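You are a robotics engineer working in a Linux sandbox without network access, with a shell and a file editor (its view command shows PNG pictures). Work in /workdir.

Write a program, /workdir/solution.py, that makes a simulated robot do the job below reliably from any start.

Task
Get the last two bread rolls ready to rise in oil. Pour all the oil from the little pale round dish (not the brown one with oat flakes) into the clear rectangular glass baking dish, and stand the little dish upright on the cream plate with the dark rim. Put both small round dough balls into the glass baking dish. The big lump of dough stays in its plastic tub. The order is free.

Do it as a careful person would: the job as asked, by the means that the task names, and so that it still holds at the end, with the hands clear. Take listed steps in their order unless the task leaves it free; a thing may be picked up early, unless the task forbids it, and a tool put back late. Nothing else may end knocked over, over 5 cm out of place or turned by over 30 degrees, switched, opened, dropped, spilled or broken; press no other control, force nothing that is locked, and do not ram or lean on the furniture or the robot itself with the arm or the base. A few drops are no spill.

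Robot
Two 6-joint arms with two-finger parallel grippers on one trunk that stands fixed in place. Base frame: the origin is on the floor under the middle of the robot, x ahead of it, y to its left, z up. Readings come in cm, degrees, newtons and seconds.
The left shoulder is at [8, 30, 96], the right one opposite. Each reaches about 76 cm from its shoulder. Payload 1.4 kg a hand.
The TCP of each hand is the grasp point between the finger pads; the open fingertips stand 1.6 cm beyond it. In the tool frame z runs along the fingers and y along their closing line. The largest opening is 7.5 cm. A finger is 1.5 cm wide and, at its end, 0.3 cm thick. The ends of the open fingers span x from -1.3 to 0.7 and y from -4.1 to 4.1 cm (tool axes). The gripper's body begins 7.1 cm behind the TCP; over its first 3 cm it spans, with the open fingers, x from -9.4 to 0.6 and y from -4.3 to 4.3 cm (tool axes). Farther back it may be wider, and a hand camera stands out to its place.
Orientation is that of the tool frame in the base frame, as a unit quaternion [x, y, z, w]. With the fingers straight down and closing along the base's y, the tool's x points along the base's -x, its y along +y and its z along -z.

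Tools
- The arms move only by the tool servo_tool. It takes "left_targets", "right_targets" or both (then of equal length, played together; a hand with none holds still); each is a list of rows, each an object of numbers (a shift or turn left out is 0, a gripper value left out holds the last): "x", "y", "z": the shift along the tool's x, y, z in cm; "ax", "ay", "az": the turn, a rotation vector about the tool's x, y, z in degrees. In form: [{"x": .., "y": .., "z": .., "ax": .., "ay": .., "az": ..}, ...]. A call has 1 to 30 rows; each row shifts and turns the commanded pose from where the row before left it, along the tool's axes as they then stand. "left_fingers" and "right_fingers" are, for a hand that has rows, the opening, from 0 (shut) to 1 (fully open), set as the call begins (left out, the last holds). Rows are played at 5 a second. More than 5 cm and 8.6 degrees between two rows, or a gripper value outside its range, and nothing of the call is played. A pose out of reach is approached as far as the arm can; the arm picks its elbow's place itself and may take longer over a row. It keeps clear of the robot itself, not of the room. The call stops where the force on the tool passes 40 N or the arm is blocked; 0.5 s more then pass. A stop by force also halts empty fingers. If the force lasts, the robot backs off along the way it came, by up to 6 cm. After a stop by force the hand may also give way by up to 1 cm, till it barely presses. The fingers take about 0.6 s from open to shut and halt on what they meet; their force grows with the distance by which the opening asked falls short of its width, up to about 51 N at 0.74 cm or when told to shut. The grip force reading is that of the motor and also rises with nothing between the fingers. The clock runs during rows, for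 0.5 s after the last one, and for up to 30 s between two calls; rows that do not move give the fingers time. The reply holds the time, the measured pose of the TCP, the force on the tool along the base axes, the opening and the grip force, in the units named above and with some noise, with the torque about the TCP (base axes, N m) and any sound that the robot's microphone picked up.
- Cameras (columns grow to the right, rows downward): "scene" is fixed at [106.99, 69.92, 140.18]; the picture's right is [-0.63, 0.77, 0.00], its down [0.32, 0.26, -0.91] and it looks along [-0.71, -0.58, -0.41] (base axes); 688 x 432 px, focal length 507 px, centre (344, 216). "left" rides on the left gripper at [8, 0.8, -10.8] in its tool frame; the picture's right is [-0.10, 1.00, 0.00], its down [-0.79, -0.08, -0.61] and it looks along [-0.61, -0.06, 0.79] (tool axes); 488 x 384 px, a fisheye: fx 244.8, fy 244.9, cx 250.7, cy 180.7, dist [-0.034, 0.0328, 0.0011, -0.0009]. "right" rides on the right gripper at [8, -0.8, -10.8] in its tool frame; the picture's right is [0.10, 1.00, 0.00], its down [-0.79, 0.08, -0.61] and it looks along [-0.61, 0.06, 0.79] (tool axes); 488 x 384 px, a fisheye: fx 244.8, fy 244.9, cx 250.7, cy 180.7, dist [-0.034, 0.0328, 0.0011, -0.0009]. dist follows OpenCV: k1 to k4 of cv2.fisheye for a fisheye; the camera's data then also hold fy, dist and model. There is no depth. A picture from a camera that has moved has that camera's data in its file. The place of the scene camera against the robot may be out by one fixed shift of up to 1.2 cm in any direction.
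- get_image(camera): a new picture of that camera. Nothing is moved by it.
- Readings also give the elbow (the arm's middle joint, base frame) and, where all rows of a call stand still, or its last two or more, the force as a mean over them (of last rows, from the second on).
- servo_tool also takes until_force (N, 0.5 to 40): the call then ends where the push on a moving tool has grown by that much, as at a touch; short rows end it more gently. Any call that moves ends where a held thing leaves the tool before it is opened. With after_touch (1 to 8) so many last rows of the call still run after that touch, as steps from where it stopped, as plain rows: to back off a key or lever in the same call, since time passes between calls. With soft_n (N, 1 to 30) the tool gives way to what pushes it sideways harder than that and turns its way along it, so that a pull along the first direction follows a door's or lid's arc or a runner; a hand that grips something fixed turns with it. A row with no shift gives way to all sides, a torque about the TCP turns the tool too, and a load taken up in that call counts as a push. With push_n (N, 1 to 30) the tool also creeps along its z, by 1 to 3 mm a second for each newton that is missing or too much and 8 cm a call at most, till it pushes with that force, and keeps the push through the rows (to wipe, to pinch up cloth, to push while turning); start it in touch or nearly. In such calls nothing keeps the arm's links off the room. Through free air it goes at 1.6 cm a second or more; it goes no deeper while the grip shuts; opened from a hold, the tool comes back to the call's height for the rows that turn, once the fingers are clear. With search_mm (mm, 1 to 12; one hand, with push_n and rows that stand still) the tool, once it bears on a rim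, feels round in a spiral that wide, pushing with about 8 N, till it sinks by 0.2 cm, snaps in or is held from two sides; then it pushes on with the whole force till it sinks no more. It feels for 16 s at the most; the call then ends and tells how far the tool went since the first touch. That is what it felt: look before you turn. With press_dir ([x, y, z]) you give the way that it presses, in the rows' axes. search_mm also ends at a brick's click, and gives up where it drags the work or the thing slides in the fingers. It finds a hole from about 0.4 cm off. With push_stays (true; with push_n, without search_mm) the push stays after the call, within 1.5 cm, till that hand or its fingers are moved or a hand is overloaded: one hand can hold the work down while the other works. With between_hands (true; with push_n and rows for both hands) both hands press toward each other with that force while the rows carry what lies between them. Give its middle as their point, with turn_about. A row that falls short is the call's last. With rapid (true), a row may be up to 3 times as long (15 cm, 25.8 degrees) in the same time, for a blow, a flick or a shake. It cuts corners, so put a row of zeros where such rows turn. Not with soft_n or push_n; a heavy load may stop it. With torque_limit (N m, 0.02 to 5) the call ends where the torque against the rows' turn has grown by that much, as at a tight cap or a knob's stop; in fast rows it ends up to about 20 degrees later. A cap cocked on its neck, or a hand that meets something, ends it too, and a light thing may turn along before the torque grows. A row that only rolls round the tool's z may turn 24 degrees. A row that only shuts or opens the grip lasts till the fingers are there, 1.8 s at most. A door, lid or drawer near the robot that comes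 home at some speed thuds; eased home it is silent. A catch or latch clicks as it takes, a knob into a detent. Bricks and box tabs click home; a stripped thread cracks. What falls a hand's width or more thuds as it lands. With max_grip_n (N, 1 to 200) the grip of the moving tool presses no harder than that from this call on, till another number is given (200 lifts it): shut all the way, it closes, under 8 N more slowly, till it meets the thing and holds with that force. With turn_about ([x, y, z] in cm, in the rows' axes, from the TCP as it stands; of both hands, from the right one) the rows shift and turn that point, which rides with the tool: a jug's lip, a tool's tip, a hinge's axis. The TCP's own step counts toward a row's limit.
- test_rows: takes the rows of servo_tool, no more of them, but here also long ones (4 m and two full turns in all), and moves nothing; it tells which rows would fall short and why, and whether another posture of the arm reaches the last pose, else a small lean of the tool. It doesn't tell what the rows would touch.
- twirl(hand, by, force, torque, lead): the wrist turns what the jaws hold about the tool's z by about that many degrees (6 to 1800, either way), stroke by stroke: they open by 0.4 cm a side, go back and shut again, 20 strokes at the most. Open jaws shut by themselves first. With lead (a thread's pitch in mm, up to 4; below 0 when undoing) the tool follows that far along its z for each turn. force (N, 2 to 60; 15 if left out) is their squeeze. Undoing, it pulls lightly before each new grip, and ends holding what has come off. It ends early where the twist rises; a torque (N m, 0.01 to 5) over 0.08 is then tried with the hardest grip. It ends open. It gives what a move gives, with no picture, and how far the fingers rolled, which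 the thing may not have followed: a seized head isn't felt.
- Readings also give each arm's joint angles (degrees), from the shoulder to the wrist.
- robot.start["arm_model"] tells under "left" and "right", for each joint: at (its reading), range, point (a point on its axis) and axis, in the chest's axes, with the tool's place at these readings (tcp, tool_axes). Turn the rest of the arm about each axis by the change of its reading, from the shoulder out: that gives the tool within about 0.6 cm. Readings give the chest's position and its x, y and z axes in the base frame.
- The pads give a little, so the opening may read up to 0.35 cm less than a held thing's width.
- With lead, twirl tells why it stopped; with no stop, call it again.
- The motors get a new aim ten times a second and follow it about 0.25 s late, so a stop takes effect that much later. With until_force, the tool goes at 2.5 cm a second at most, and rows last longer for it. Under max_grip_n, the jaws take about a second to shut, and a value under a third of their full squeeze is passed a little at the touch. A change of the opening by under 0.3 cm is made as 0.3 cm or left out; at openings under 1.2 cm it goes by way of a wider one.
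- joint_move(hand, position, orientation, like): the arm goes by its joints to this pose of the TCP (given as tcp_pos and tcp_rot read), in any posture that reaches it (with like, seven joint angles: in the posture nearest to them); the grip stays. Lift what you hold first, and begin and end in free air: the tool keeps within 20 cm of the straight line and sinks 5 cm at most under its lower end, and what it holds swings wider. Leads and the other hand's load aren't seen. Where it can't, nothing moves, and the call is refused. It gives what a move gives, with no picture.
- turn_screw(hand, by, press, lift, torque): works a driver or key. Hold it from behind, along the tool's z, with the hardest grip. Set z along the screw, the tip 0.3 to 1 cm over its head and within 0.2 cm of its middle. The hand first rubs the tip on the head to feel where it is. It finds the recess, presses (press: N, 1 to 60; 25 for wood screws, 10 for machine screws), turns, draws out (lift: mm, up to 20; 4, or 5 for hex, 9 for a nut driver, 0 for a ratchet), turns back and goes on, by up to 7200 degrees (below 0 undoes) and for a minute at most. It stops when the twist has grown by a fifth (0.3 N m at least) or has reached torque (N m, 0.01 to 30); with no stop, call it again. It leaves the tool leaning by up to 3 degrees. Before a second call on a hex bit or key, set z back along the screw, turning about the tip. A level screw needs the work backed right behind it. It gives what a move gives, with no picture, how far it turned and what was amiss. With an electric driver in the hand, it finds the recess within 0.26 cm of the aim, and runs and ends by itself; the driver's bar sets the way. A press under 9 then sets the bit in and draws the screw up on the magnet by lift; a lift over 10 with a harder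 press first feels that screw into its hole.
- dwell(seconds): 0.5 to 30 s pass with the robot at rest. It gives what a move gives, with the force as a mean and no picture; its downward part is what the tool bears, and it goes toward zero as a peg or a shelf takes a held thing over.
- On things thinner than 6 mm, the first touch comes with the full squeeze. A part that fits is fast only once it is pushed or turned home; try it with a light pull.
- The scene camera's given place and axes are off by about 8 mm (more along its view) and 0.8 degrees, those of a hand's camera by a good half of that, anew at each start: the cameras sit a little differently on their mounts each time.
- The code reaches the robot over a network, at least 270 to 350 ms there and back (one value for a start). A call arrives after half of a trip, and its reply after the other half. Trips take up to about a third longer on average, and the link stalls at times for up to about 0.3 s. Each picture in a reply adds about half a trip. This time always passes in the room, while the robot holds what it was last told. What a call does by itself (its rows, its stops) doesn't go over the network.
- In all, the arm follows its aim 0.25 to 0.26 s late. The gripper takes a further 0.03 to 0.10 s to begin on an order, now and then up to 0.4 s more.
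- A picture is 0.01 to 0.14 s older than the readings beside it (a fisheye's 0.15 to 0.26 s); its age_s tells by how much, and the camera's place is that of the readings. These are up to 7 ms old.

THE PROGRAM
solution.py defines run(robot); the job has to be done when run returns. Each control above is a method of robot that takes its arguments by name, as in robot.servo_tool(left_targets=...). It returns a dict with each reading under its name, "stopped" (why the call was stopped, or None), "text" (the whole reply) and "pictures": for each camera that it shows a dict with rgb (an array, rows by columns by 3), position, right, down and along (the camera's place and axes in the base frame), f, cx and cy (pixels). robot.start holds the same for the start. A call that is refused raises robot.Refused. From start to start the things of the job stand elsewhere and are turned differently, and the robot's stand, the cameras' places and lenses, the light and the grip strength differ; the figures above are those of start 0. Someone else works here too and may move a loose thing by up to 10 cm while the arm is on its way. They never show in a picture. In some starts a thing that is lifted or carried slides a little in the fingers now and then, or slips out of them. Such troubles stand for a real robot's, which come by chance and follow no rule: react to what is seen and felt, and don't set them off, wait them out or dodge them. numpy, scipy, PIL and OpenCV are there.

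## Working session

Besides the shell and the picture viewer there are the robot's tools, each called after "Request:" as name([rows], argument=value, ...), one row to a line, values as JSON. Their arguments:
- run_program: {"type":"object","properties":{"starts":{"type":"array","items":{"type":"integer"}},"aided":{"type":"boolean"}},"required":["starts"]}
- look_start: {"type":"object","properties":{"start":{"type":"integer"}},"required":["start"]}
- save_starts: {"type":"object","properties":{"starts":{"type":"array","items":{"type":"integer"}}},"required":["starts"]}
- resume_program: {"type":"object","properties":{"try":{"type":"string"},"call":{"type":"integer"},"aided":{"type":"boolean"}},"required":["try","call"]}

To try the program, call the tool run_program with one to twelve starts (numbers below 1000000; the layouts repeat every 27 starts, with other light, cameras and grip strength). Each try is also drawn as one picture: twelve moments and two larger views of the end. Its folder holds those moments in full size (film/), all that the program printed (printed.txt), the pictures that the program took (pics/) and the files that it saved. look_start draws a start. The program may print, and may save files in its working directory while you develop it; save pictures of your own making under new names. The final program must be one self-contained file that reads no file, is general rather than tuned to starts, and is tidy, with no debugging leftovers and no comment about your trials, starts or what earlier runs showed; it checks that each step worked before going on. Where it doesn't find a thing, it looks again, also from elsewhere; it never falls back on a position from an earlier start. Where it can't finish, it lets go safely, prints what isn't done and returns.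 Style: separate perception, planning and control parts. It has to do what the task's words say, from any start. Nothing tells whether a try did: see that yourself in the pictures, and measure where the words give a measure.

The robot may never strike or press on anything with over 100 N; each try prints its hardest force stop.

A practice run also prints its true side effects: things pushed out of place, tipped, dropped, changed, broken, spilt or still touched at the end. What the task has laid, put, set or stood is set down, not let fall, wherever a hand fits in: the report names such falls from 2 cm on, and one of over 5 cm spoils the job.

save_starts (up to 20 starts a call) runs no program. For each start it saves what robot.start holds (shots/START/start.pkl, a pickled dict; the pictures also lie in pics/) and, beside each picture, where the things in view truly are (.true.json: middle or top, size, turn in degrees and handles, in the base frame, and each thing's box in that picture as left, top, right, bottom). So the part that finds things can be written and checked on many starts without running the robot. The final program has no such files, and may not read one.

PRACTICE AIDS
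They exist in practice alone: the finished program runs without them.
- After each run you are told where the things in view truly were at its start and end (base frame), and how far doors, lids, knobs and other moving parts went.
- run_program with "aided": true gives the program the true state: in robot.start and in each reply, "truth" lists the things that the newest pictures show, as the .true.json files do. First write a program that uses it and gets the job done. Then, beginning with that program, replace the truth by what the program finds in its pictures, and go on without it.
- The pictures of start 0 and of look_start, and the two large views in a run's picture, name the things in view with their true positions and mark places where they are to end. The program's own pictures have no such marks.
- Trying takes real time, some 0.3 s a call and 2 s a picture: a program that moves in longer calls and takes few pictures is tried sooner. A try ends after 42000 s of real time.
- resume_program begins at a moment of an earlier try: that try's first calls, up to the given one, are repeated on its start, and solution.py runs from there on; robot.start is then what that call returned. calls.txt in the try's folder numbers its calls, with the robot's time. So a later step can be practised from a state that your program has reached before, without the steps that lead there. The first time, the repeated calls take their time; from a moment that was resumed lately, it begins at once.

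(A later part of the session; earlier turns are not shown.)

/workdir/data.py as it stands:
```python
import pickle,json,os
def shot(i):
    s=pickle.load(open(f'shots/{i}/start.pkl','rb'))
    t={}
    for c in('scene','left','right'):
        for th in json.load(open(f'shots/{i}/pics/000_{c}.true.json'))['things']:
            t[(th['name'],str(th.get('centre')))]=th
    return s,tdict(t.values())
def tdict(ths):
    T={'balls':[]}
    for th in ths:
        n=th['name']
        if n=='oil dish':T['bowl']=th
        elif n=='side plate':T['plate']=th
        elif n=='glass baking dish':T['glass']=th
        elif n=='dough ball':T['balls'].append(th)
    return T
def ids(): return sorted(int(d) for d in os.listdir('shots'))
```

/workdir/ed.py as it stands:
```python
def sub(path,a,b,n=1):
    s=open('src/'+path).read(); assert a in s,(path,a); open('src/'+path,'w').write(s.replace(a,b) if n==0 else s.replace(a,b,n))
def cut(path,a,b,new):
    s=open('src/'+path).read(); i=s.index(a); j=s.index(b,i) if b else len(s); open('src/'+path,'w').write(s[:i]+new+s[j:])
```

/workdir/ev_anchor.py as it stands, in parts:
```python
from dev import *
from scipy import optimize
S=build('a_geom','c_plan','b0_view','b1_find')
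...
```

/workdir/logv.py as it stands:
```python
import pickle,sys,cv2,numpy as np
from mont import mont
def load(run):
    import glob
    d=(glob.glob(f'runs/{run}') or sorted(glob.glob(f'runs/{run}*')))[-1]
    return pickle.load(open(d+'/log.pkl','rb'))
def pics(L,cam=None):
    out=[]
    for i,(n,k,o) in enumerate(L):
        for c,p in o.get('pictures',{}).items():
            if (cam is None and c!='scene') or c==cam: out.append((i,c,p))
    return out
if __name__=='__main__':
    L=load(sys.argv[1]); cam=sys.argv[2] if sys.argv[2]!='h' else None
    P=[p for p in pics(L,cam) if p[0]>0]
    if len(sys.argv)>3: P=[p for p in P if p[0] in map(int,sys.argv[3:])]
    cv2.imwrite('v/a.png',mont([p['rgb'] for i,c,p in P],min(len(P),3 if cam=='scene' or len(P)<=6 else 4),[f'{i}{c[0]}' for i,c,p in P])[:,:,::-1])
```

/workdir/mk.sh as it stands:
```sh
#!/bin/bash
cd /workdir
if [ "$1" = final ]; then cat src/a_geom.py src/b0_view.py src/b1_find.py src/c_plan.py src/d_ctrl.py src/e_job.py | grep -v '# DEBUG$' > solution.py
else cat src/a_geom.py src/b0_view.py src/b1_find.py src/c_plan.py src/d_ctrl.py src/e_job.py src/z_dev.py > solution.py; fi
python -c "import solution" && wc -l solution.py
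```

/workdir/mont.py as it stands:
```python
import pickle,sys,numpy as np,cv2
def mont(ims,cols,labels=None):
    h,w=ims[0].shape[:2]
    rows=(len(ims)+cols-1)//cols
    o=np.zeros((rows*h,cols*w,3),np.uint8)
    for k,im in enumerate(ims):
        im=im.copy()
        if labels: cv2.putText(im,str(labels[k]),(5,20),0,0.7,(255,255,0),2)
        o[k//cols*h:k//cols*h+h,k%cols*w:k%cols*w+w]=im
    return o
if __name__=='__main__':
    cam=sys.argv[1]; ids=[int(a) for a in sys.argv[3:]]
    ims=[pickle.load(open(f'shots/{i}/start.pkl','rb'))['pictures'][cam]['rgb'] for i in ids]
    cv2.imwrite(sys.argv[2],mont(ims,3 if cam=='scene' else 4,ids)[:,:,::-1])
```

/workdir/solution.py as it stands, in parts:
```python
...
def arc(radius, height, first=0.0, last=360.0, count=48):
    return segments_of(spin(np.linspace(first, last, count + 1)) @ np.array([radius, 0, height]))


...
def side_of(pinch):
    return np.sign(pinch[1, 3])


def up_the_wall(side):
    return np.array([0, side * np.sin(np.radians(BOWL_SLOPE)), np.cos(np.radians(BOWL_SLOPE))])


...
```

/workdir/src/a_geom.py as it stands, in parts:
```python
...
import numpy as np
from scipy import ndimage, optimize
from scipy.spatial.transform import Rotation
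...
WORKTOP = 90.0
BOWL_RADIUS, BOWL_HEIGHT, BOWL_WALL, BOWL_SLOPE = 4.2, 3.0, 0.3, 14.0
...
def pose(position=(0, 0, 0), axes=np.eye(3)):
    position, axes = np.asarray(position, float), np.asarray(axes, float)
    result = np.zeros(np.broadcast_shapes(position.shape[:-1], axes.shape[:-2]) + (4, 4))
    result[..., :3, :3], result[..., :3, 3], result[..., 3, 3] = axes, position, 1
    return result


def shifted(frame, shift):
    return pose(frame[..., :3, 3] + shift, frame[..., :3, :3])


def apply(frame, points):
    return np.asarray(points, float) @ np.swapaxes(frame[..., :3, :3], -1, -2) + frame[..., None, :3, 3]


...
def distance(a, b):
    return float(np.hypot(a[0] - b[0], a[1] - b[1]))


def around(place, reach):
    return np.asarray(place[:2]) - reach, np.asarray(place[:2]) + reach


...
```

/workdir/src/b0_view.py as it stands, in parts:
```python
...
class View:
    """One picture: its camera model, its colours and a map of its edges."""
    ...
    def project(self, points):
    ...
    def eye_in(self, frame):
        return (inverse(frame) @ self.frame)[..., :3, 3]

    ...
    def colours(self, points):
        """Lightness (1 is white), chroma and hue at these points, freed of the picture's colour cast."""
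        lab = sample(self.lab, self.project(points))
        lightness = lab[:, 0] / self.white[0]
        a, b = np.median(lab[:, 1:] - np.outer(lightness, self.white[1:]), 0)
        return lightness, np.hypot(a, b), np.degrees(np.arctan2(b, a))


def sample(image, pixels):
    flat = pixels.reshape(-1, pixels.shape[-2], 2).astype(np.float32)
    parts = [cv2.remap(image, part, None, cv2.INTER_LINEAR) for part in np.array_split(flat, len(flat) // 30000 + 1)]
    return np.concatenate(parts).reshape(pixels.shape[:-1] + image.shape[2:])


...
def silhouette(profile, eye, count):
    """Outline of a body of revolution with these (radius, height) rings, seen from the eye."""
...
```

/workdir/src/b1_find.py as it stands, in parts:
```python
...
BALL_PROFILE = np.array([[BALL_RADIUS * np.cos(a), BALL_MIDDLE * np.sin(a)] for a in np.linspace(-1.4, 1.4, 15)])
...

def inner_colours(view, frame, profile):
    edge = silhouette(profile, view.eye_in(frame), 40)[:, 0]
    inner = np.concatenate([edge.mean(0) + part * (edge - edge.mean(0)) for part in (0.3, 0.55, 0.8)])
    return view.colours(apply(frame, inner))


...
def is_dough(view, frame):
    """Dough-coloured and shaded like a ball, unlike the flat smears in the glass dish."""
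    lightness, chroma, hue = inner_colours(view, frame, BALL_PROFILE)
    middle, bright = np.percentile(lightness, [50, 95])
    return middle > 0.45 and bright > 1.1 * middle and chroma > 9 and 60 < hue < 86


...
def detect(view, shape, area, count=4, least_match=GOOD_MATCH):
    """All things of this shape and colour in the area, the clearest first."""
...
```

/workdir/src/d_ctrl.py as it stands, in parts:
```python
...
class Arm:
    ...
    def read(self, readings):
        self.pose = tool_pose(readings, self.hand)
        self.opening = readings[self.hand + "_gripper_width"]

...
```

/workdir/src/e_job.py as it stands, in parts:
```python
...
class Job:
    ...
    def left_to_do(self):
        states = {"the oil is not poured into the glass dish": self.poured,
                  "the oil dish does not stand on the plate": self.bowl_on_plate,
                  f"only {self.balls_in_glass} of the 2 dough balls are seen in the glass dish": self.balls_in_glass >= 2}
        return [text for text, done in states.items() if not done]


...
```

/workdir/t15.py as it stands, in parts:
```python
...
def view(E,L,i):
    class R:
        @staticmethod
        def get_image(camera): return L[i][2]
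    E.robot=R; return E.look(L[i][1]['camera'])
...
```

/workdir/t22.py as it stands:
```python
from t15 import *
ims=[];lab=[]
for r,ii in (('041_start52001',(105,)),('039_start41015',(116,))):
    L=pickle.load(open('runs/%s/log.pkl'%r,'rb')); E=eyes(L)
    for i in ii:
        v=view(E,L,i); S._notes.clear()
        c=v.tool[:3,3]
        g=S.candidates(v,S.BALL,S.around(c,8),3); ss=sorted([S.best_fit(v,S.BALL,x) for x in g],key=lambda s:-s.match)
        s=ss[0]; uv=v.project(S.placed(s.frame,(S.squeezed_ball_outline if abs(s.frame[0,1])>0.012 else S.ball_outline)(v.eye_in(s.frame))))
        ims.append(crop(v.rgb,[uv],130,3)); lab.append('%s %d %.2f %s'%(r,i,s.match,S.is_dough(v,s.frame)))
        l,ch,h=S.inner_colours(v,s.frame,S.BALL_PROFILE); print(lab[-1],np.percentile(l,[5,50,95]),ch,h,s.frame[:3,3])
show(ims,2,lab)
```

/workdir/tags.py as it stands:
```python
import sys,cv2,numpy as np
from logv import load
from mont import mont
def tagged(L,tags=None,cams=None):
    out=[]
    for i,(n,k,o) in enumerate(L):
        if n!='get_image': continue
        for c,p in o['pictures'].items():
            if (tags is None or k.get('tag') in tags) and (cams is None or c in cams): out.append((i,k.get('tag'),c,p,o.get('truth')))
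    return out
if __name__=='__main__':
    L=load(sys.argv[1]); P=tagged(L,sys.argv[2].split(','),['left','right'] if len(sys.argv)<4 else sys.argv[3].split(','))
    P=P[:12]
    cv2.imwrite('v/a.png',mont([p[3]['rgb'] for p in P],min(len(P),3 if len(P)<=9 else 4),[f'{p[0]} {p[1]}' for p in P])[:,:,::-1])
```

View /workdir/v/a.png

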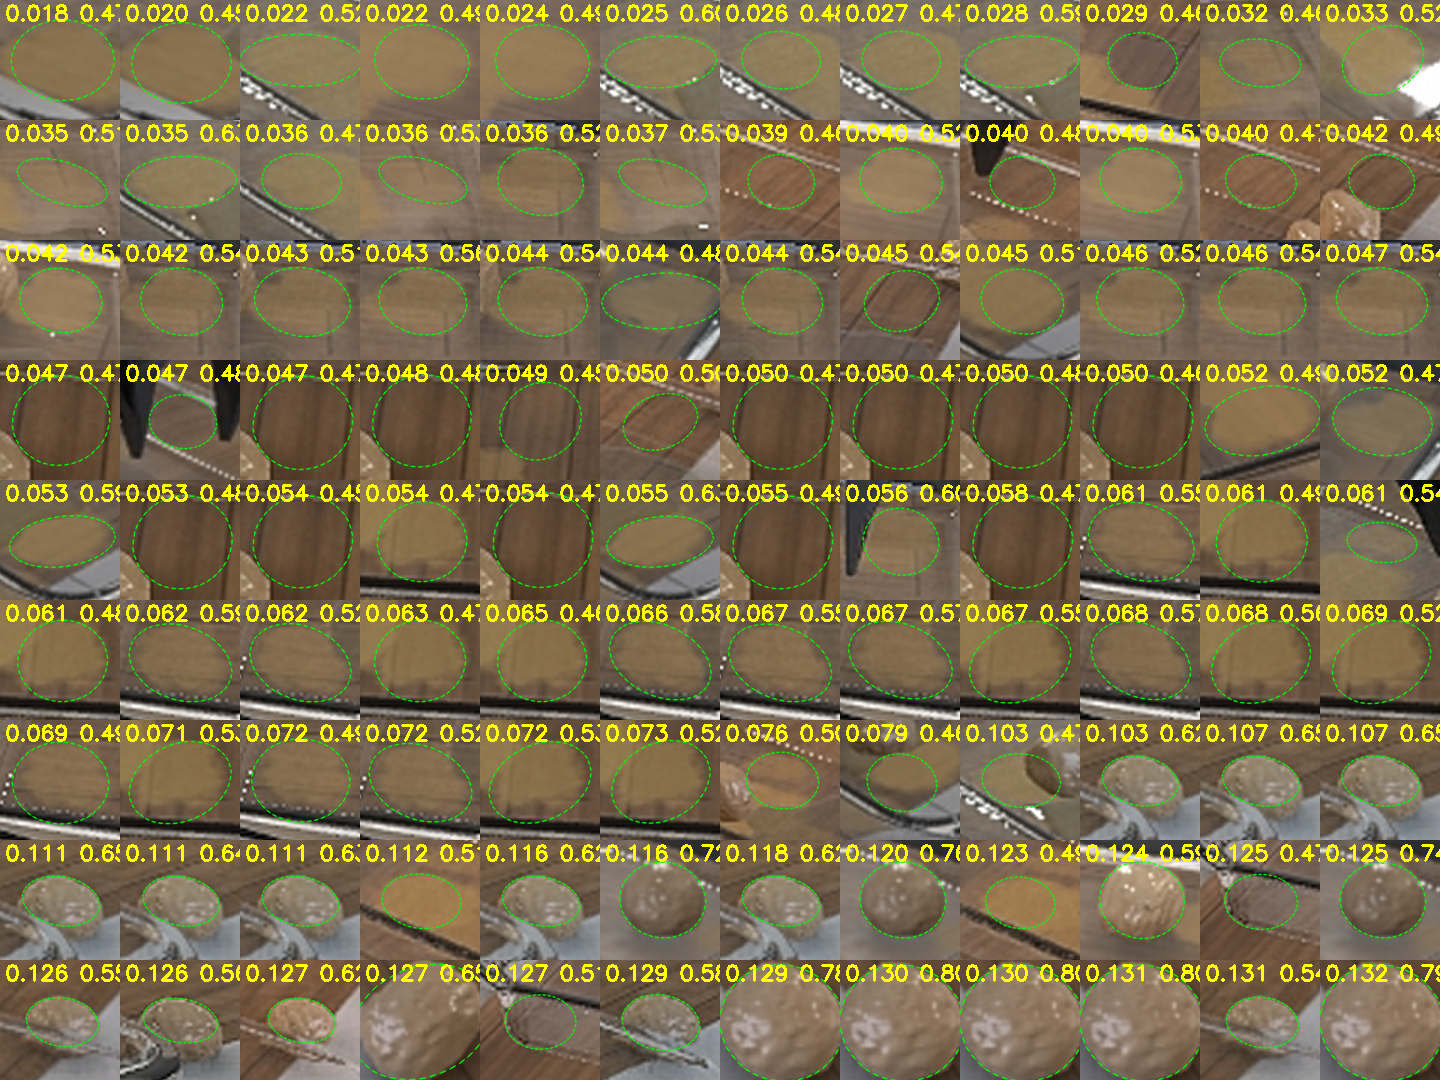

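```bash
cd /workdir && cp -r src old/src7 && python - <<'E'
from ed import *
sub('b1_find.py','''def inner_colours(view, frame, profile):
    edge = silhouette(profile, view.eye_in(frame), 40)[:, 0]
    inner = np.concatenate([edge.mean(0) + part * (edge - edge.mean(0)) for part in (0.3, 0.55, 0.8)])
    return view.colours(apply(frame, inner))
''','''def inner_points(view, frame, profile, parts):
    edge = silhouette(profile, view.eye_in(frame), 40)[:, 0]
    return apply(frame, np.concatenate([edge.mean(0) + part * (edge - edge.mean(0)) for part in parts]))


def inner_colours(view, frame, profile):
    return view.colours(inner_points(view, frame, profile, (0.3, 0.55, 0.8)))
''')
sub('b1_find.py','''    """Dough-coloured and shaded like a ball, unlike the flat smears in the glass dish."""
''','''    """Dough-coloured, shaded and glinting, unlike the wood or the flat smears in the glass dish."""
''')
sub('b1_find.py','''    return middle > 0.45 and bright > 1.1 * middle and chroma > 9 and 60 < hue < 86
''','''    glint = view.glint(inner_points(view, frame, BALL_PROFILE, np.linspace(0.05, 0.75, 12)))
    return middle > 0.45 and bright > 1.07 * middle and glint > 0.045 * middle and chroma > 9 and 60 < hue < 86
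''')
sub('b0_view.py','''        return lightness, np.hypot(a, b), np.degrees(np.arctan2(b, a))
''','''        return lightness, np.hypot(a, b), np.degrees(np.arctan2(b, a))

    def glint(self, points):
        """How much lighter than their surroundings the brightest specks among these points are."""
        fine, coarse = (cv2.GaussianBlur(self.lab[..., 0] / self.white[0], None, blur) for blur in (0.7, 2.5))
        return np.percentile(sample(fine - coarse, self.project(points)), 99)
''')
E
./mk.sh && python t22.py && sed -n 1,30p ev_find.py
```

```text
1424 solution.py
041_start52001 105 0.58 True [0.68 0.78 0.85] 26.237 72.19743 [60.43 46.09 91.64]
039_start41015 116 0.48 True [0.54 0.69 0.75] 25.32232 78.945404 [60.95 45.77 90.34]
from dev import *
import time,types
def load_src(d):
    m=types.ModuleType('sol'+d[-1]); sys.modules[m.__name__]=m
    exec('\n'.join(open(f'{d}/{n}.py').read() for n in('a_geom','b0_view','b1_find')),m.__dict__); m.note=lambda *a:None; return m
O=load_src('old/src2'); S=load_src('src')
mounts={}
def hv(S,f):
    if f['cam']=='scene': return S.View(f['pic'])
    key=(f['run'],f['cam']); h=f['cam']
    if key not in mounts:
        s=pickle.load(open(f'runs/{f["run"]}/log.pkl','rb'))[0][2]
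        T=S.tool_pose(s,h); V=S.View(s['pictures'][h])
        mounts[key]=(S.inverse(T)@V.frame,S.fit_mount(V,T,s[h+'_gripper_width']))
    n,m=mounts[key]; V=S.View(f['pic']); V.tool=V.frame@S.inverse(n); V.frame=V.tool@m
    return V
def one(M,f,name,p,reach,count):
    V=hv(M,f); t=time.process_time(); r=M.detect(V,getattr(M,name),M.around(p,reach),count); t=time.process_time()-t
    if not r: return '  none %.1fs'%t+' '*30
    s=min(r,key=lambda s:M.distance(s.place,p)) if 'BALL' in name else r[0]
    return '%.2f err %5.1f %5.1f tilt %5.1f %5.1f %.1fs'%(s.match,*(s.place[:2]-p[:2]),*(s.to_readings[:2,2]*57.3),t)
if __name__=='__main__':
  import collections; print(collections.Counter(f['tag'] for f in frames('0*',None,['left','right'])))
```

```bash
cd /workdir && ls shots | wc -l && ls shots/1 shots/1/pics 2>/dev/null; cat > t25.py <<'E'
from dev import *
import types, json, multiprocessing as mp
def load_src(d):
    m=types.ModuleType('sol'+d[-1]); sys.modules[m.__name__]=m
    exec('\n'.join(open(f'{d}/{n}.py').read() for n in('a_geom','b0_view','b1_find')),m.__dict__); m.note=lambda *a:None; return m
O=load_src('old/src7'); S=load_src('src')
def job(d):
    s=pickle.load(open(d+'/start.pkl','rb')); tf=glob.glob(d+'/pics/*scene.true.json')[0]; T=json.load(open(tf))
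    T=T if isinstance(T,list) else T.get('things',T)
    balls=[t['centre'] for t in T if t['name']=='dough ball']; out=[]
    for M in (O,S):
        f=M.detect(M.View(s['pictures']['scene']),M.BALL,M.WORK_AREA,8)
        good=[x for x in f if any(M.distance(x.place,b)<5 for b in balls)]
        out.append((len(good),['%.2f'%x.match for x in f if not any(x is g for g in good)]))
    return d,len(balls),out
if __name__=='__main__':
    with mp.Pool(2) as p:
        for r in p.imap(job,sorted(glob.glob('shots/*'))):
            if r[2][0]!=r[2][1] or r[2][1][0]!=2 or r[2][1][1]: print(r)
E
time python t25.py
```

```text
40
shots/1:
pics
start.pkl

shots/1/pics:
000_left.json
000_left.png
000_left.true.json
000_right.json
000_right.png
000_right.true.json
000_scene.json
000_scene.png
000_scene.true.json
('shots/10', 2, [(2, ['0.52']), (2, ['0.52'])])
('shots/15', 2, [(2, ['0.54']), (2, ['0.54'])])
('shots/22', 2, [(0, []), (1, [])])
('shots/4', 2, [(1, ['0.71']), (1, ['0.71'])])
('shots/8', 2, [(2, ['0.50']), (2, ['0.50'])])
real	0m39.283s
user	1m13.665s
sys	0m3.631s
```

```bash
cd /workdir && ./mk.sh final && grep -n "note(\|DEBUG\|open(\|pickle" solution.py; python - <<'E'
import ast,collections,re
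src=open('/workdir/solution.py').read(); t=ast.parse(src)
words=collections.Counter(re.findall(r'[A-Za-z_]\w*',src))
defs=set()
for n in ast.walk(t):
    if isinstance(n,(ast.FunctionDef,ast.ClassDef)): defs.add(n.name)
    if isinstance(n,ast.Name) and isinstance(n.ctx,ast.Store): defs.add(n.id)
    if isinstance(n,ast.Attribute) and isinstance(n.ctx,ast.Store): defs.add(n.attr)
    if isinstance(n,(ast.Import,ast.ImportFrom)): defs|={a.asname or a.name for a in n.names}
print('used once:',[d for d in defs if words[d]<2])
for f in ast.walk(t):
    if isinstance(f,ast.FunctionDef):
        st={n.id for n in ast.walk(f) if isinstance(n,ast.Name) and isinstance(n.ctx,ast.Store)}|{a.arg for a in f.args.args}
        ld={n.id for n in ast.walk(f) if isinstance(n,ast.Name) and isinstance(n.ctx,ast.Load)}
        if st-ld-{'_','self'}: print(f.name,st-ld-{'_','self'})
print('longest',max(map(len,src.split('\n'))), sum(len(l)>120 for l in src.split('\n')))
for i,l in enumerate(src.split('\n')):
    if len(l)>120: print(i+1,len(l),l)
E
grep -n "#" solution.py
```

```text
1381 solution.py
used once: ['ndimage']
glass_outline {'eye'}
plate_outline {'eye'}
longest 128 4
340 128     patches = np.concatenate([arc(radius, -2.2, count=12) for radius in (0.4, 0.8, 1.2)]), arc(3.8, -0.45, away - 70, away + 70)
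529 122             found += [(seen.match, *view.project(seen.frame[:3, 3])) for seen in detect(view, shape, around(point, 6), 2)]
1085 122             hover = pose([*planned[:2], WORKTOP + BOWL_HEIGHT], level) @ shifted(pinch, 6.0 * up_the_wall(side_of(pinch)))
1371 122                   f"only {self.balls_in_glass} of the 2 dough balls are seen in the glass dish": self.balls_in_glass >= 2}
15:# ======================================== Sizes and geometry ========================================
128:# =========================================== Perception ===========================================
269:# Dough keeps the shape that the fingers gave it.
545:# ============================================ Planning ============================================
549:# The bowl's heading before and after tipping, and the way in which it tips, in degrees.
842:# ============================================ Control =============================================
942:# ============================================ The job =============================================
946:# The bowl's wall curves, so the opening tells how deep the fingers sit on it.
979:    # Finding things
1053:    # The oil
1207:    # The dough
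1320:    # Letting go and starting afresh
```

```bash
cd /workdir && python - <<'E'
from ed import *
sub('a_geom.py','from scipy import ndimage, optimize','from scipy import optimize')
sub('b1_find.py','''    patches = np.concatenate([arc(radius, -2.2, count=12) for radius in (0.4, 0.8, 1.2)]), arc(3.8, -0.45, away - 70, away + 70)
''','''    patches = (np.concatenate([arc(radius, -2.2, count=12) for radius in (0.4, 0.8, 1.2)]),
               arc(3.8, -0.45, away - 70, away + 70))
''')
sub('b1_find.py','''            found += [(seen.match, *view.project(seen.frame[:3, 3])) for seen in detect(view, shape, around(point, 6), 2)]
''','''            sightings = detect(view, shape, around(point, 6), 2)
            found += [(seen.match, *view.project(seen.frame[:3, 3])) for seen in sightings]
''')
sub('e_job.py','''            hover = pose([*planned[:2], WORKTOP + BOWL_HEIGHT], level) @ shifted(pinch, 6.0 * up_the_wall(side_of(pinch)))
''','''            rim = pose([*planned[:2], WORKTOP + BOWL_HEIGHT], level)
            hover = rim @ shifted(pinch, 6.0 * up_the_wall(side_of(pinch)))
''')
sub('e_job.py','''        states = {"the oil is not poured into the glass dish": self.poured,
''','''        balls = self.balls_in_glass
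        states = {"the oil is not poured into the glass dish": self.poured,
''')
sub('e_job.py','''f"only {self.balls_in_glass} of the 2 dough balls are seen in the glass dish": self.balls_in_glass >= 2}''','''f"only {balls} of the 2 dough balls are seen in the glass dish": balls >= 2}''')
E
./mk.sh final && awk 'length>120' solution.py && cp solution.py old/final_042.py
```

```text
1385 solution.py
```

Request:
run_program(starts=[52013,52014,52015,52016,52017,52018,52019,52020,52021,52022,52023,52024])

```text
start 52013: the program ran to its end; ended at 248 s after 124 calls; force stops 0; side effects: none; picture: runs/042_start52013/film.png
truly, at the start (base frame, cm): oil dish middle [40.1, -11.2, 91.5], turned -37.0 degrees; glass baking dish middle [56.0, 20.0, 92.7], turned 0.0 degrees; side plate middle [62.0, -5.0, 90.9], turned -90.0 degrees; dough ball middle [60.9, 41.1, 91.5]; glass dish top [56.0, 20.0, 90.5], turned 0.0 degrees; dough ball middle [48.0, 40.9, 91.5]; right bench cupboard drawer middle [60.0, -30.0, 77.9], slid to 0.0 (shut 0.0, open 47.5); middle bench cupboard drawer middle [60.0, 30.0, 77.9], slid to 0.0 (shut 0.0, open 47.5)
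truly, at the end (base frame, cm): oil dish middle [62.7, -5.4, 91.9], turned 19.0 degrees; glass baking dish middle [56.0, 20.0, 92.7], turned 0.0 degrees; side plate middle [62.0, -5.0, 90.9], turned -90.0 degrees; dough ball middle [56.7, 20.4, 92.1]; glass dish top [56.0, 20.0, 90.5], turned 0.0 degrees; dough ball middle [48.2, 20.7, 92.1]
truly, parts that move: right bench cupboard drawer slides from 0 (shut) to 475 (open) mm: 0 at the start, 0 to 0 on the way, 0 at the end; middle bench cupboard drawer slides from 0 (shut) to 475 (open) mm: 0 at the start, 0 to 0 on the way, 0 at the end; kitchen scale tare button slides from 0 (shut) to 2 (open) mm: -0 at the start, -0 to -0 on the way, -0 at the end

start 52014: the program ran to its end; ended at 226 s after 120 calls; force stops 0; side effects: none; picture: runs/042_start52014/film.png
truly, at the start (base frame, cm): oil dish middle [41.8, -10.4, 91.5], turned 44.0 degrees; glass baking dish middle [56.0, 15.0, 92.7], turned 0.0 degrees; side plate middle [62.0, -10.0, 90.9], turned -90.0 degrees; dough ball middle [60.9, 36.1, 91.5]; glass dish top [56.0, 15.0, 90.5], turned 0.0 degrees; dough ball middle [48.0, 35.9, 91.5]; right bench cupboard drawer middle [60.0, -35.0, 77.9], slid to 0.0 (shut 0.0, open 47.5); middle bench cupboard drawer middle [60.0, 25.0, 77.9], slid to 0.0 (shut 0.0, open 47.5)
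truly, at the end (base frame, cm): oil dish middle [62.0, -10.0, 91.9], turned 24.0 degrees; glass baking dish middle [56.0, 15.0, 92.7], turned 0.0 degrees; side plate middle [62.0, -10.0, 90.9], turned -90.0 degrees; dough ball middle [59.1, 14.3, 92.1]; glass dish top [56.0, 15.0, 90.5], turned 0.0 degrees; dough ball middle [49.0, 14.3, 92.0]
truly, parts that move: right bench cupboard drawer slides from 0 (shut) to 475 (open) mm: 0 at the start, 0 to 0 on the way, 0 at the end; middle bench cupboard drawer slides from 0 (shut) to 475 (open) mm: 0 at the start, 0 to 0 on the way, 0 at the end; kitchen scale tare button slides from 0 (shut) to 2 (open) mm: -0 at the start, -0 to -0 on the way, -0 at the end

start 52015: the program ran to its end; ended at 233 s after 127 calls; force stops 0; side effects: none; picture: runs/042_start52015/film.png
truly, at the start (base frame, cm): oil dish middle [42.6, -10.7, 91.5], turned 108.0 degrees; glass baking dish middle [56.0, 15.0, 92.7], turned 0.0 degrees; side plate middle [62.0, -10.0, 90.9], turned -90.0 degrees; dough ball middle [60.9, 36.1, 91.5]; glass dish top [56.0, 15.0, 90.5], turned 0.0 degrees; dough ball middle [48.0, 35.9, 91.5]; right bench cupboard drawer middle [60.0, -35.0, 77.9], slid to 0.0 (shut 0.0, open 47.5); middle bench cupboard drawer middle [60.0, 25.0, 77.9], slid to 0.0 (shut 0.0, open 47.5)
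truly, at the end (base frame, cm): oil dish middle [62.1, -10.1, 91.9], turned 93.0 degrees; glass baking dish middle [56.0, 15.0, 92.7], turned 0.0 degrees; side plate middle [62.0, -10.0, 90.9], turned -90.0 degrees; dough ball middle [47.5, 15.5, 92.1]; glass dish top [56.0, 15.0, 90.5], turned 0.0 degrees; dough ball middle [59.8, 15.0, 92.1]
truly, parts that move: right bench cupboard drawer slides from 0 (shut) to 475 (open) mm: 0 at the start, 0 to 0 on the way, 0 at the end; middle bench cupboard drawer slides from 0 (shut) to 475 (open) mm: 0 at the start, 0 to 0 on the way, 0 at the end; kitchen scale tare button slides from 0 (shut) to 2 (open) mm: -0 at the start, -0 to -0 on the way, -0 at the end

start 52016: the program ran to its end; ended at 227 s after 119 calls; force stops 0; side effects: none; picture: runs/042_start52016/film.png
truly, at the start (base frame, cm): oil dish middle [43.6, 3.8, 91.5], turned 22.0 degrees; glass baking dish middle [56.0, 30.0, 92.7], turned 0.0 degrees; side plate middle [62.0, 5.0, 90.9], turned -90.0 degrees; dough ball middle [60.9, 51.1, 91.5]; glass dish top [56.0, 30.0, 90.5], turned 0.0 degrees; dough ball middle [48.0, 50.9, 91.5]; right bench cupboard drawer middle [60.0, -20.0, 77.9], slid to 0.0 (shut 0.0, open 47.5)
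truly, at the end (base frame, cm): oil dish middle [61.9, 4.6, 91.9], turned 48.0 degrees; glass baking dish middle [56.0, 30.0, 92.7], turned 0.0 degrees; side plate middle [62.0, 5.0, 90.9], turned -90.0 degrees; dough ball middle [51.0, 30.0, 92.0]; glass dish top [56.0, 30.0, 90.5], turned 0.0 degrees; dough ball middle [61.7, 30.0, 92.1]
truly, parts that move: right bench cupboard drawer slides from 0 (shut) to 475 (open) mm: 0 at the start, 0 to 0 on the way, 0 at the end; middle bench cupboard drawer slides from 0 (shut) to 475 (open) mm: 0 at the start, 0 to 0 on the way, 0 at the end; kitchen scale tare button slides from 0 (shut) to 2 (open) mm: -0 at the start, -0 to -0 on the way, -0 at the end

start 52017: the program ran to its end; ended at 232 s after 124 calls; force stops 0; side effects: none; picture: runs/042_start52017/film.png
truly, at the start (base frame, cm): oil dish middle [41.1, -11.1, 91.5], turned 157.0 degrees; glass baking dish middle [56.0, 15.0, 92.7], turned 0.0 degrees; side plate middle [62.0, -10.0, 90.9], turned -90.0 degrees; dough ball middle [60.9, 36.1, 91.5]; glass dish top [56.0, 15.0, 90.5], turned 0.0 degrees; dough ball middle [48.0, 35.9, 91.5]; right bench cupboard drawer middle [60.0, -35.0, 77.9], slid to 0.0 (shut 0.0, open 47.5); middle bench cupboard drawer middle [60.0, 25.0, 77.9], slid to 0.0 (shut 0.0, open 47.5)
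truly, at the end (base frame, cm): oil dish middle [62.8, -9.8, 91.9], turned 145.0 degrees; glass baking dish middle [56.0, 15.0, 92.7], turned 0.0 degrees; side plate middle [62.0, -10.0, 90.9], turned -90.0 degrees; dough ball middle [47.3, 15.6, 92.1]; glass dish top [56.0, 15.0, 90.5], turned 0.0 degrees; dough ball middle [60.9, 15.3, 92.1]
truly, parts that move: right bench cupboard drawer slides from 0 (shut) to 475 (open) mm: 0 at the start, 0 to 0 on the way, 0 at the end; middle bench cupboard drawer slides from 0 (shut) to 475 (open) mm: 0 at the start, 0 to 0 on the way, 0 at the end; kitchen scale tare button slides from 0 (shut) to 2 (open) mm: -0 at the start, -0 to -0 on the way, -0 at the end

start 52018: the program ran to its end; ended at 249 s after 118 calls; force stops 0; side effects: none; picture: runs/042_start52018/film.png
truly, at the start (base frame, cm): oil dish middle [46.0, -1.0, 91.5], turned 97.0 degrees; glass baking dish middle [52.7, 29.3, 92.7], turned -180.0 degrees; side plate middle [62.0, 0.0, 90.9], turned -90.0 degrees; dough ball middle [60.9, 46.1, 91.5]; glass dish top [52.7, 29.3, 90.5], turned -180.0 degrees; dough ball middle [48.0, 45.9, 91.5]; right bench cupboard drawer middle [60.0, -25.0, 77.9], slid to 0.0 (shut 0.0, open 47.5)
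truly, at the end (base frame, cm): oil dish middle [61.8, -0.5, 91.9], turned 112.0 degrees; glass baking dish middle [52.7, 29.3, 92.7], turned -180.0 degrees; side plate middle [62.0, 0.0, 90.9], turned -90.0 degrees; dough ball middle [58.6, 29.2, 92.1]; glass dish top [52.7, 29.3, 90.5], turned -180.0 degrees; dough ball middle [47.8, 29.5, 92.0]
truly, parts that move: right bench cupboard drawer slides from 0 (shut) to 475 (open) mm: 0 at the start, 0 to 0 on the way, 0 at the end; middle bench cupboard drawer slides from 0 (shut) to 475 (open) mm: 0 at the start, 0 to 0 on the way, 0 at the end; kitchen scale tare button slides from 0 (shut) to 2 (open) mm: -0 at the start, -0 to -0 on the way, -0 at the end

start 52019: the program ran to its end; ended at 242 s after 121 calls; force stops 0; side effects: none; picture: runs/042_start52019/film.png
truly, at the start (base frame, cm): oil dish middle [53.9, -15.5, 91.5], turned 51.0 degrees; glass baking dish middle [63.8, 17.9, 92.7], turned 172.0 degrees; side plate middle [72.0, -10.0, 90.9], turned -90.0 degrees; dough ball middle [70.9, 36.1, 91.5]; glass dish top [63.8, 17.9, 90.5], turned 172.0 degrees; dough ball middle [58.0, 35.9, 91.5]; right bench cupboard drawer middle [70.0, -35.0, 77.9], slid to 0.0 (shut 0.0, open 47.5); middle bench cupboard drawer middle [70.0, 25.0, 77.9], slid to 0.0 (shut 0.0, open 47.5)
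truly, at the end (base frame, cm): oil dish middle [71.4, -10.3, 91.9], turned 66.0 degrees; glass baking dish middle [63.8, 17.9, 92.7], turned 172.0 degrees; side plate middle [72.0, -10.0, 90.9], turned -90.0 degrees; dough ball middle [56.2, 20.3, 92.1]; glass dish top [63.8, 17.9, 90.5], turned 172.0 degrees; dough ball middle [70.0, 18.1, 92.1]
truly, parts that move: right bench cupboard drawer slides from 0 (shut) to 475 (open) mm: 0 at the start, 0 to 0 on the way, 0 at the end; middle bench cupboard drawer slides from 0 (shut) to 475 (open) mm: 0 at the start, 0 to 0 on the way, 0 at the end; kitchen scale tare button slides from 0 (shut) to 2 (open) mm: -0 at the start, -0 to -0 on the way, -0 at the end

start 52020: the program ran to its end; ended at 302 s after 161 calls; force stops 0; side effects: none; picture: runs/042_start52020/film.png
truly, at the start (base frame, cm): oil dish middle [50.0, -6.6, 91.5], turned 112.0 degrees; glass baking dish middle [62.1, 13.1, 92.7], turned -178.0 degrees; side plate middle [72.0, -10.0, 90.9], turned -90.0 degrees; dough ball middle [70.9, 36.1, 91.5]; glass dish top [62.1, 13.1, 90.5], turned -178.0 degrees; dough ball middle [58.0, 35.9, 91.5]; middle bench cupboard drawer middle [70.0, 25.0, 77.9], slid to 0.0 (shut 0.0, open 47.5); right bench cupboard drawer middle [70.0, -35.0, 77.9], slid to 0.0 (shut 0.0, open 47.5)
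truly, at the end (base frame, cm): oil dish middle [70.6, -10.7, 91.9], turned 90.0 degrees; glass baking dish middle [61.9, 13.5, 92.7], turned -179.0 degrees; side plate middle [72.0, -10.0, 90.9], turned -90.0 degrees; dough ball middle [54.2, 13.4, 92.1]; glass dish top [61.9, 13.5, 90.5], turned -179.0 degrees; dough ball middle [68.2, 13.1, 92.1]
truly, parts that move: middle bench cupboard drawer slides from 0 (shut) to 475 (open) mm: 0 at the start, 0 to 0 on the way, 0 at the end; right bench cupboard drawer slides from 0 (shut) to 475 (open) mm: 0 at the start, 0 to 0 on the way, 0 at the end; kitchen scale tare button slides from 0 (shut) to 2 (open) mm: -0 at the start, -0 to -0 on the way, -0 at the end
the right hand cannot reach the plate; looking again

start 52021: the program ran to its end; ended at 230 s after 126 calls; force stops 0; side effects: none; picture: runs/042_start52021/film.png
truly, at the start (base frame, cm): oil dish middle [42.5, -18.4, 91.5], turned 159.0 degrees; glass baking dish middle [51.3, 2.7, 92.7], turned -1.0 degrees; side plate middle [62.0, -20.0, 90.9], turned -90.0 degrees; dough ball middle [60.9, 26.1, 91.5]; glass dish top [51.3, 2.7, 90.5], turned -1.0 degrees; dough ball middle [48.0, 25.9, 91.5]; right bench cupboard drawer middle [60.0, -45.0, 77.9], slid to 0.0 (shut 0.0, open 47.5); middle bench cupboard drawer middle [60.0, 15.0, 77.9], slid to 0.0 (shut 0.0, open 47.5)
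truly, at the end (base frame, cm): oil dish middle [62.3, -19.7, 91.9], turned 142.0 degrees; glass baking dish middle [51.3, 2.7, 92.7], turned -1.0 degrees; side plate middle [62.0, -20.0, 90.9], turned -90.0 degrees; dough ball middle [52.0, -0.2, 92.1]; glass dish top [51.3, 2.7, 90.5], turned -1.0 degrees; dough ball middle [44.5, 2.7, 92.1]
truly, parts that move: right bench cupboard drawer slides from 0 (shut) to 475 (open) mm: 0 at the start, 0 to 0 on the way, 0 at the end; middle bench cupboard drawer slides from 0 (shut) to 475 (open) mm: 0 at the start, 0 to 0 on the way, 0 at the end; kitchen scale tare button slides from 0 (shut) to 2 (open) mm: -0 at the start, -0 to -0 on the way, -0 at the end

start 52022: the program ran to its end; ended at 600 s after 281 calls; force stops 0; side effects: none; picture: runs/042_start52022/film.png
truly, at the start (base frame, cm): oil dish middle [39.9, -13.9, 91.5], turned -61.0 degrees; glass baking dish middle [53.4, 21.9, 92.7], turned -175.0 degrees; side plate middle [62.0, -5.0, 90.9], turned -90.0 degrees; dough ball middle [60.9, 41.1, 91.5]; glass dish top [53.4, 21.9, 90.5], turned -175.0 degrees; dough ball middle [48.0, 40.9, 91.5]; right bench cupboard drawer middle [60.0, -30.0, 77.9], slid to 0.0 (shut 0.0, open 47.5)
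truly, at the end (base frame, cm): oil dish middle [63.0, -5.3, 91.9], turned -30.0 degrees; glass baking dish middle [53.4, 21.9, 92.7], turned -175.0 degrees; side plate middle [62.0, -5.0, 90.9], turned -90.0 degrees; dough ball middle [62.0, 39.3, 91.7]; glass dish top [53.4, 21.9, 90.5], turned -175.0 degrees; dough ball middle [58.5, 22.2, 92.1]
truly, parts that move: right bench cupboard drawer slides from 0 (shut) to 475 (open) mm: 0 at the start, 0 to 0 on the way, 0 at the end; middle bench cupboard drawer slides from 0 (shut) to 475 (open) mm: 0 at the start, 0 to 0 on the way, 0 at the end; kitchen scale tare button slides from 0 (shut) to 2 (open) mm: -0 at the start, -0 to -0 on the way, -0 at the end
stopped in row 11 (left hand): the held thing left the tool; the commanded pose is now the measured one; looking again
the dough ball has slipped out; looking again
no hand can get at the dough ball; looking again
no hand can get at the dough ball; looking again
no hand can get at the dough ball; looking again
no hand can get at the dough ball; looking again
no hand can get at the dough ball; looking again
no hand can get at the dough ball; looking again
no hand can get at the dough ball; looking again
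no hand can get at the dough ball; looking again
no hand can get at the dough ball; looking again
no hand can get at the dough ball; looking again
Not done: only 1 of the 2 dough balls are seen in the glass dish

start 52023: the program ran to its end; ended at 372 s after 192 calls; force stops 0; side effects: none; picture: runs/042_start52023/film.png
truly, at the start (base frame, cm): oil dish middle [42.4, -2.8, 91.5], turned 10.0 degrees; glass baking dish middle [56.0, 25.0, 92.7], turned 0.0 degrees; side plate middle [62.0, 0.0, 90.9], turned -90.0 degrees; dough ball middle [60.9, 46.1, 91.5]; glass dish top [56.0, 25.0, 90.5], turned 0.0 degrees; dough ball middle [48.0, 45.9, 91.5]; right bench cupboard drawer middle [60.0, -25.0, 77.9], slid to 0.0 (shut 0.0, open 47.5)
truly, at the end (base frame, cm): oil dish middle [62.2, 0.1, 91.9], turned 29.0 degrees; glass baking dish middle [56.0, 25.0, 92.7], turned 0.0 degrees; side plate middle [62.0, 0.0, 90.9], turned -90.0 degrees; dough ball middle [59.7, 40.6, 91.6]; glass dish top [56.0, 25.0, 90.5], turned 0.0 degrees; dough ball middle [60.4, 25.2, 92.1]
truly, parts that move: right bench cupboard drawer slides from 0 (shut) to 475 (open) mm: 0 at the start, 0 to 0 on the way, 0 at the end; middle bench cupboard drawer slides from 0 (shut) to 475 (open) mm: 0 at the start, 0 to 0 on the way, 0 at the end; kitchen scale tare button slides from 0 (shut) to 2 (open) mm: -0 at the start, -0 to -0 on the way, -0 at the end
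stopped in row 13 (left hand): the held thing left the tool; the commanded pose is now the measured one; looking again
the dough ball has slipped out; looking again
no hand can get at the dough ball; looking again
no hand can get at the dough ball; looking again
no hand can get at the dough ball; looking again
no hand can get at the dough ball; looking again
no hand can get at the dough ball; looking again
no hand can get at the dough ball; looking again
no hand can get at the dough ball; looking again
no hand can get at the dough ball; looking again
no hand can get at the dough ball; looking again
no hand can get at the dough ball; looking again
Not done: only 1 of the 2 dough balls are seen in the glass dish

start 52024: the program ran to its end; ended at 252 s after 122 calls; force stops 0; side effects: none; picture: runs/042_start52024/film.png
truly, at the start (base frame, cm): oil dish middle [44.1, -7.0, 91.5], turned 20.0 degrees; glass baking dish middle [50.3, 23.2, 92.7], turned 4.0 degrees; side plate middle [62.0, -5.0, 90.9], turned -90.0 degrees; dough ball middle [60.9, 41.1, 91.5]; glass dish top [50.3, 23.2, 90.5], turned 4.0 degrees; dough ball middle [48.0, 40.9, 91.5]; right bench cupboard drawer middle [60.0, -30.0, 77.9], slid to 0.0 (shut 0.0, open 47.5)
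truly, at the end (base frame, cm): oil dish middle [62.1, -5.4, 91.9], turned 39.0 degrees; glass baking dish middle [50.3, 23.2, 92.7], turned 4.0 degrees; side plate middle [62.0, -5.0, 90.9], turned -90.0 degrees; dough ball middle [48.0, 23.3, 92.2]; glass dish top [50.3, 23.2, 90.5], turned 4.0 degrees; dough ball middle [58.3, 23.9, 92.1]
truly, parts that move: right bench cupboard drawer slides from 0 (shut) to 475 (open) mm: 0 at the start, 0 to 0 on the way, 0 at the end; middle bench cupboard drawer slides from 0 (shut) to 475 (open) mm: 0 at the start, 0 to 0 on the way, 0 at the end; kitchen scale tare button slides from 0 (shut) to 2 (open) mm: -0 at the start, -0 to -0 on the way, -0 at the end
```

```bash
cd /workdir && ls runs/042_start52022 runs/042_start52022/pics | head -150 | tr '\n' ' '; echo; sed -n 1,400p runs/042_start52022/calls.txt | cut -c1-170 | sed -n 85,135p
```

```text
runs/042_start52022: calls.txt film film.png pics printed.txt solution.py  runs/042_start52022/pics: 000_left.json 000_left.png 000_right.json 000_right.png 000_scene.json 000_scene.png 004_scene.json 004_scene.png 007_right.json 007_right.png 008_scene.json 008_scene.png 009_scene.json 009_scene.png 011_right.json 011_right.png 012_scene.json 012_scene.png 013_scene.json 013_scene.png 014_scene.json 014_scene.png 020_left.json 020_left.png 021_scene.json 021_scene.png 022_scene.json 022_scene.png 027_left.json 027_left.png 030_left.json 030_left.png 034_left.json 034_left.png 038_left.json 038_left.png 042_left.json 042_left.png 043_scene.json 043_scene.png 047_left.json 047_left.png 048_scene.json 048_scene.png 054_left.json 054_left.png 057_left.json 057_left.png 058_scene.json 058_scene.png 060_scene.json 060_scene.png 062_left.json 062_left.png 063_scene.json 063_scene.png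 080_right.json 080_right.png 083_scene.json 083_scene.png 084_scene.json 084_scene.png 085_scene.json 085_scene.png 087_left.json 087_left.png 088_scene.json 088_scene.png 090_left.json 090_left.png 091_scene.json 091_scene.png 094_left.json 094_left.png 101_left.json 101_left.png 108_scene.json 108_scene.png 113_left.json 113_left.png 114_scene.json 114_scene.png 115_scene.json 115_scene.png 116_scene.json 116_scene.png 120_right.json 120_right.png 123_left.json 123_left.png 124_scene.json 124_scene.png 126_left.json 126_left.png 127_scene.json 127_scene.png 128_scene.json 128_scene.png 130_left.json 130_left.png 131_scene.json 131_scene.png 133_left.json 133_left.png 139_left.json 139_left.png 150_left.json 150_left.png 153_scene.json 153_scene.png 154_scene.json 154_scene.png 156_left.json 156_left.png 158_left.json 158_left.png 159_scene.json 159_scene.png 162_right.json 162_right.png 166_left.json 166_left.png 167_scene.json 167_scene.png 169_scene.json 169_scene.png 170_scene.json 170_scene.png 172_left.json 172_left.png 174_left.json 174_left.png 175_scene.json 175_scene.png 178_right.json 178_right.png 182_left.json 182_left.png 183_scene.json 183_scene.png 185_scene.json 
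85 170.2 s servo_tool
86 172.0 s dwell
87 174.7 s servo_tool
88 176.5 s dwell
89 181.8 s servo_tool
90 182.1 s get_image
91 185.4 s servo_tool
92 186.8 s servo_tool
93 188.2 s servo_tool
94 190.6 s servo_tool
95 190.9 s get_image
96 191.7 s get_image
97 192.7 s get_image
98 194.1 s get_image
99 200.3 s servo_tool
100 204.7 s servo_tool
101 205.0 s get_image
102 210.3 s servo_tool
103 212.5 s servo_tool
104 212.8 s get_image
105 214.2 s get_image
106 218.6 s servo_tool
107 218.8 s get_image
108 219.7 s get_image
109 220.6 s get_image
110 223.7 s servo_tool
111 224.0 s get_image
112 224.7 s get_image
113 226.9 s servo_tool
114 227.2 s get_image
115 229.9 s servo_tool
116 231.3 s servo_tool
117 232.8 s servo_tool
118 234.2 s servo_tool
119 235.6 s servo_tool
120 235.9 s get_image
121 239.2 s servo_tool
122 241.0 s dwell
123 242.8 s dwell
124 245.0 s servo_tool
125 246.8 s dwell
126 248.6 s dwell
127 252.1 s servo_tool
128 253.4 s dwell
129 253.7 s get_image
130 255.3 s servo_tool
131 259.7 s servo_tool
132 260.0 s get_image
133 261.0 s get_image
134 266.0 s servo_tool
135 266.3 s get_image
```

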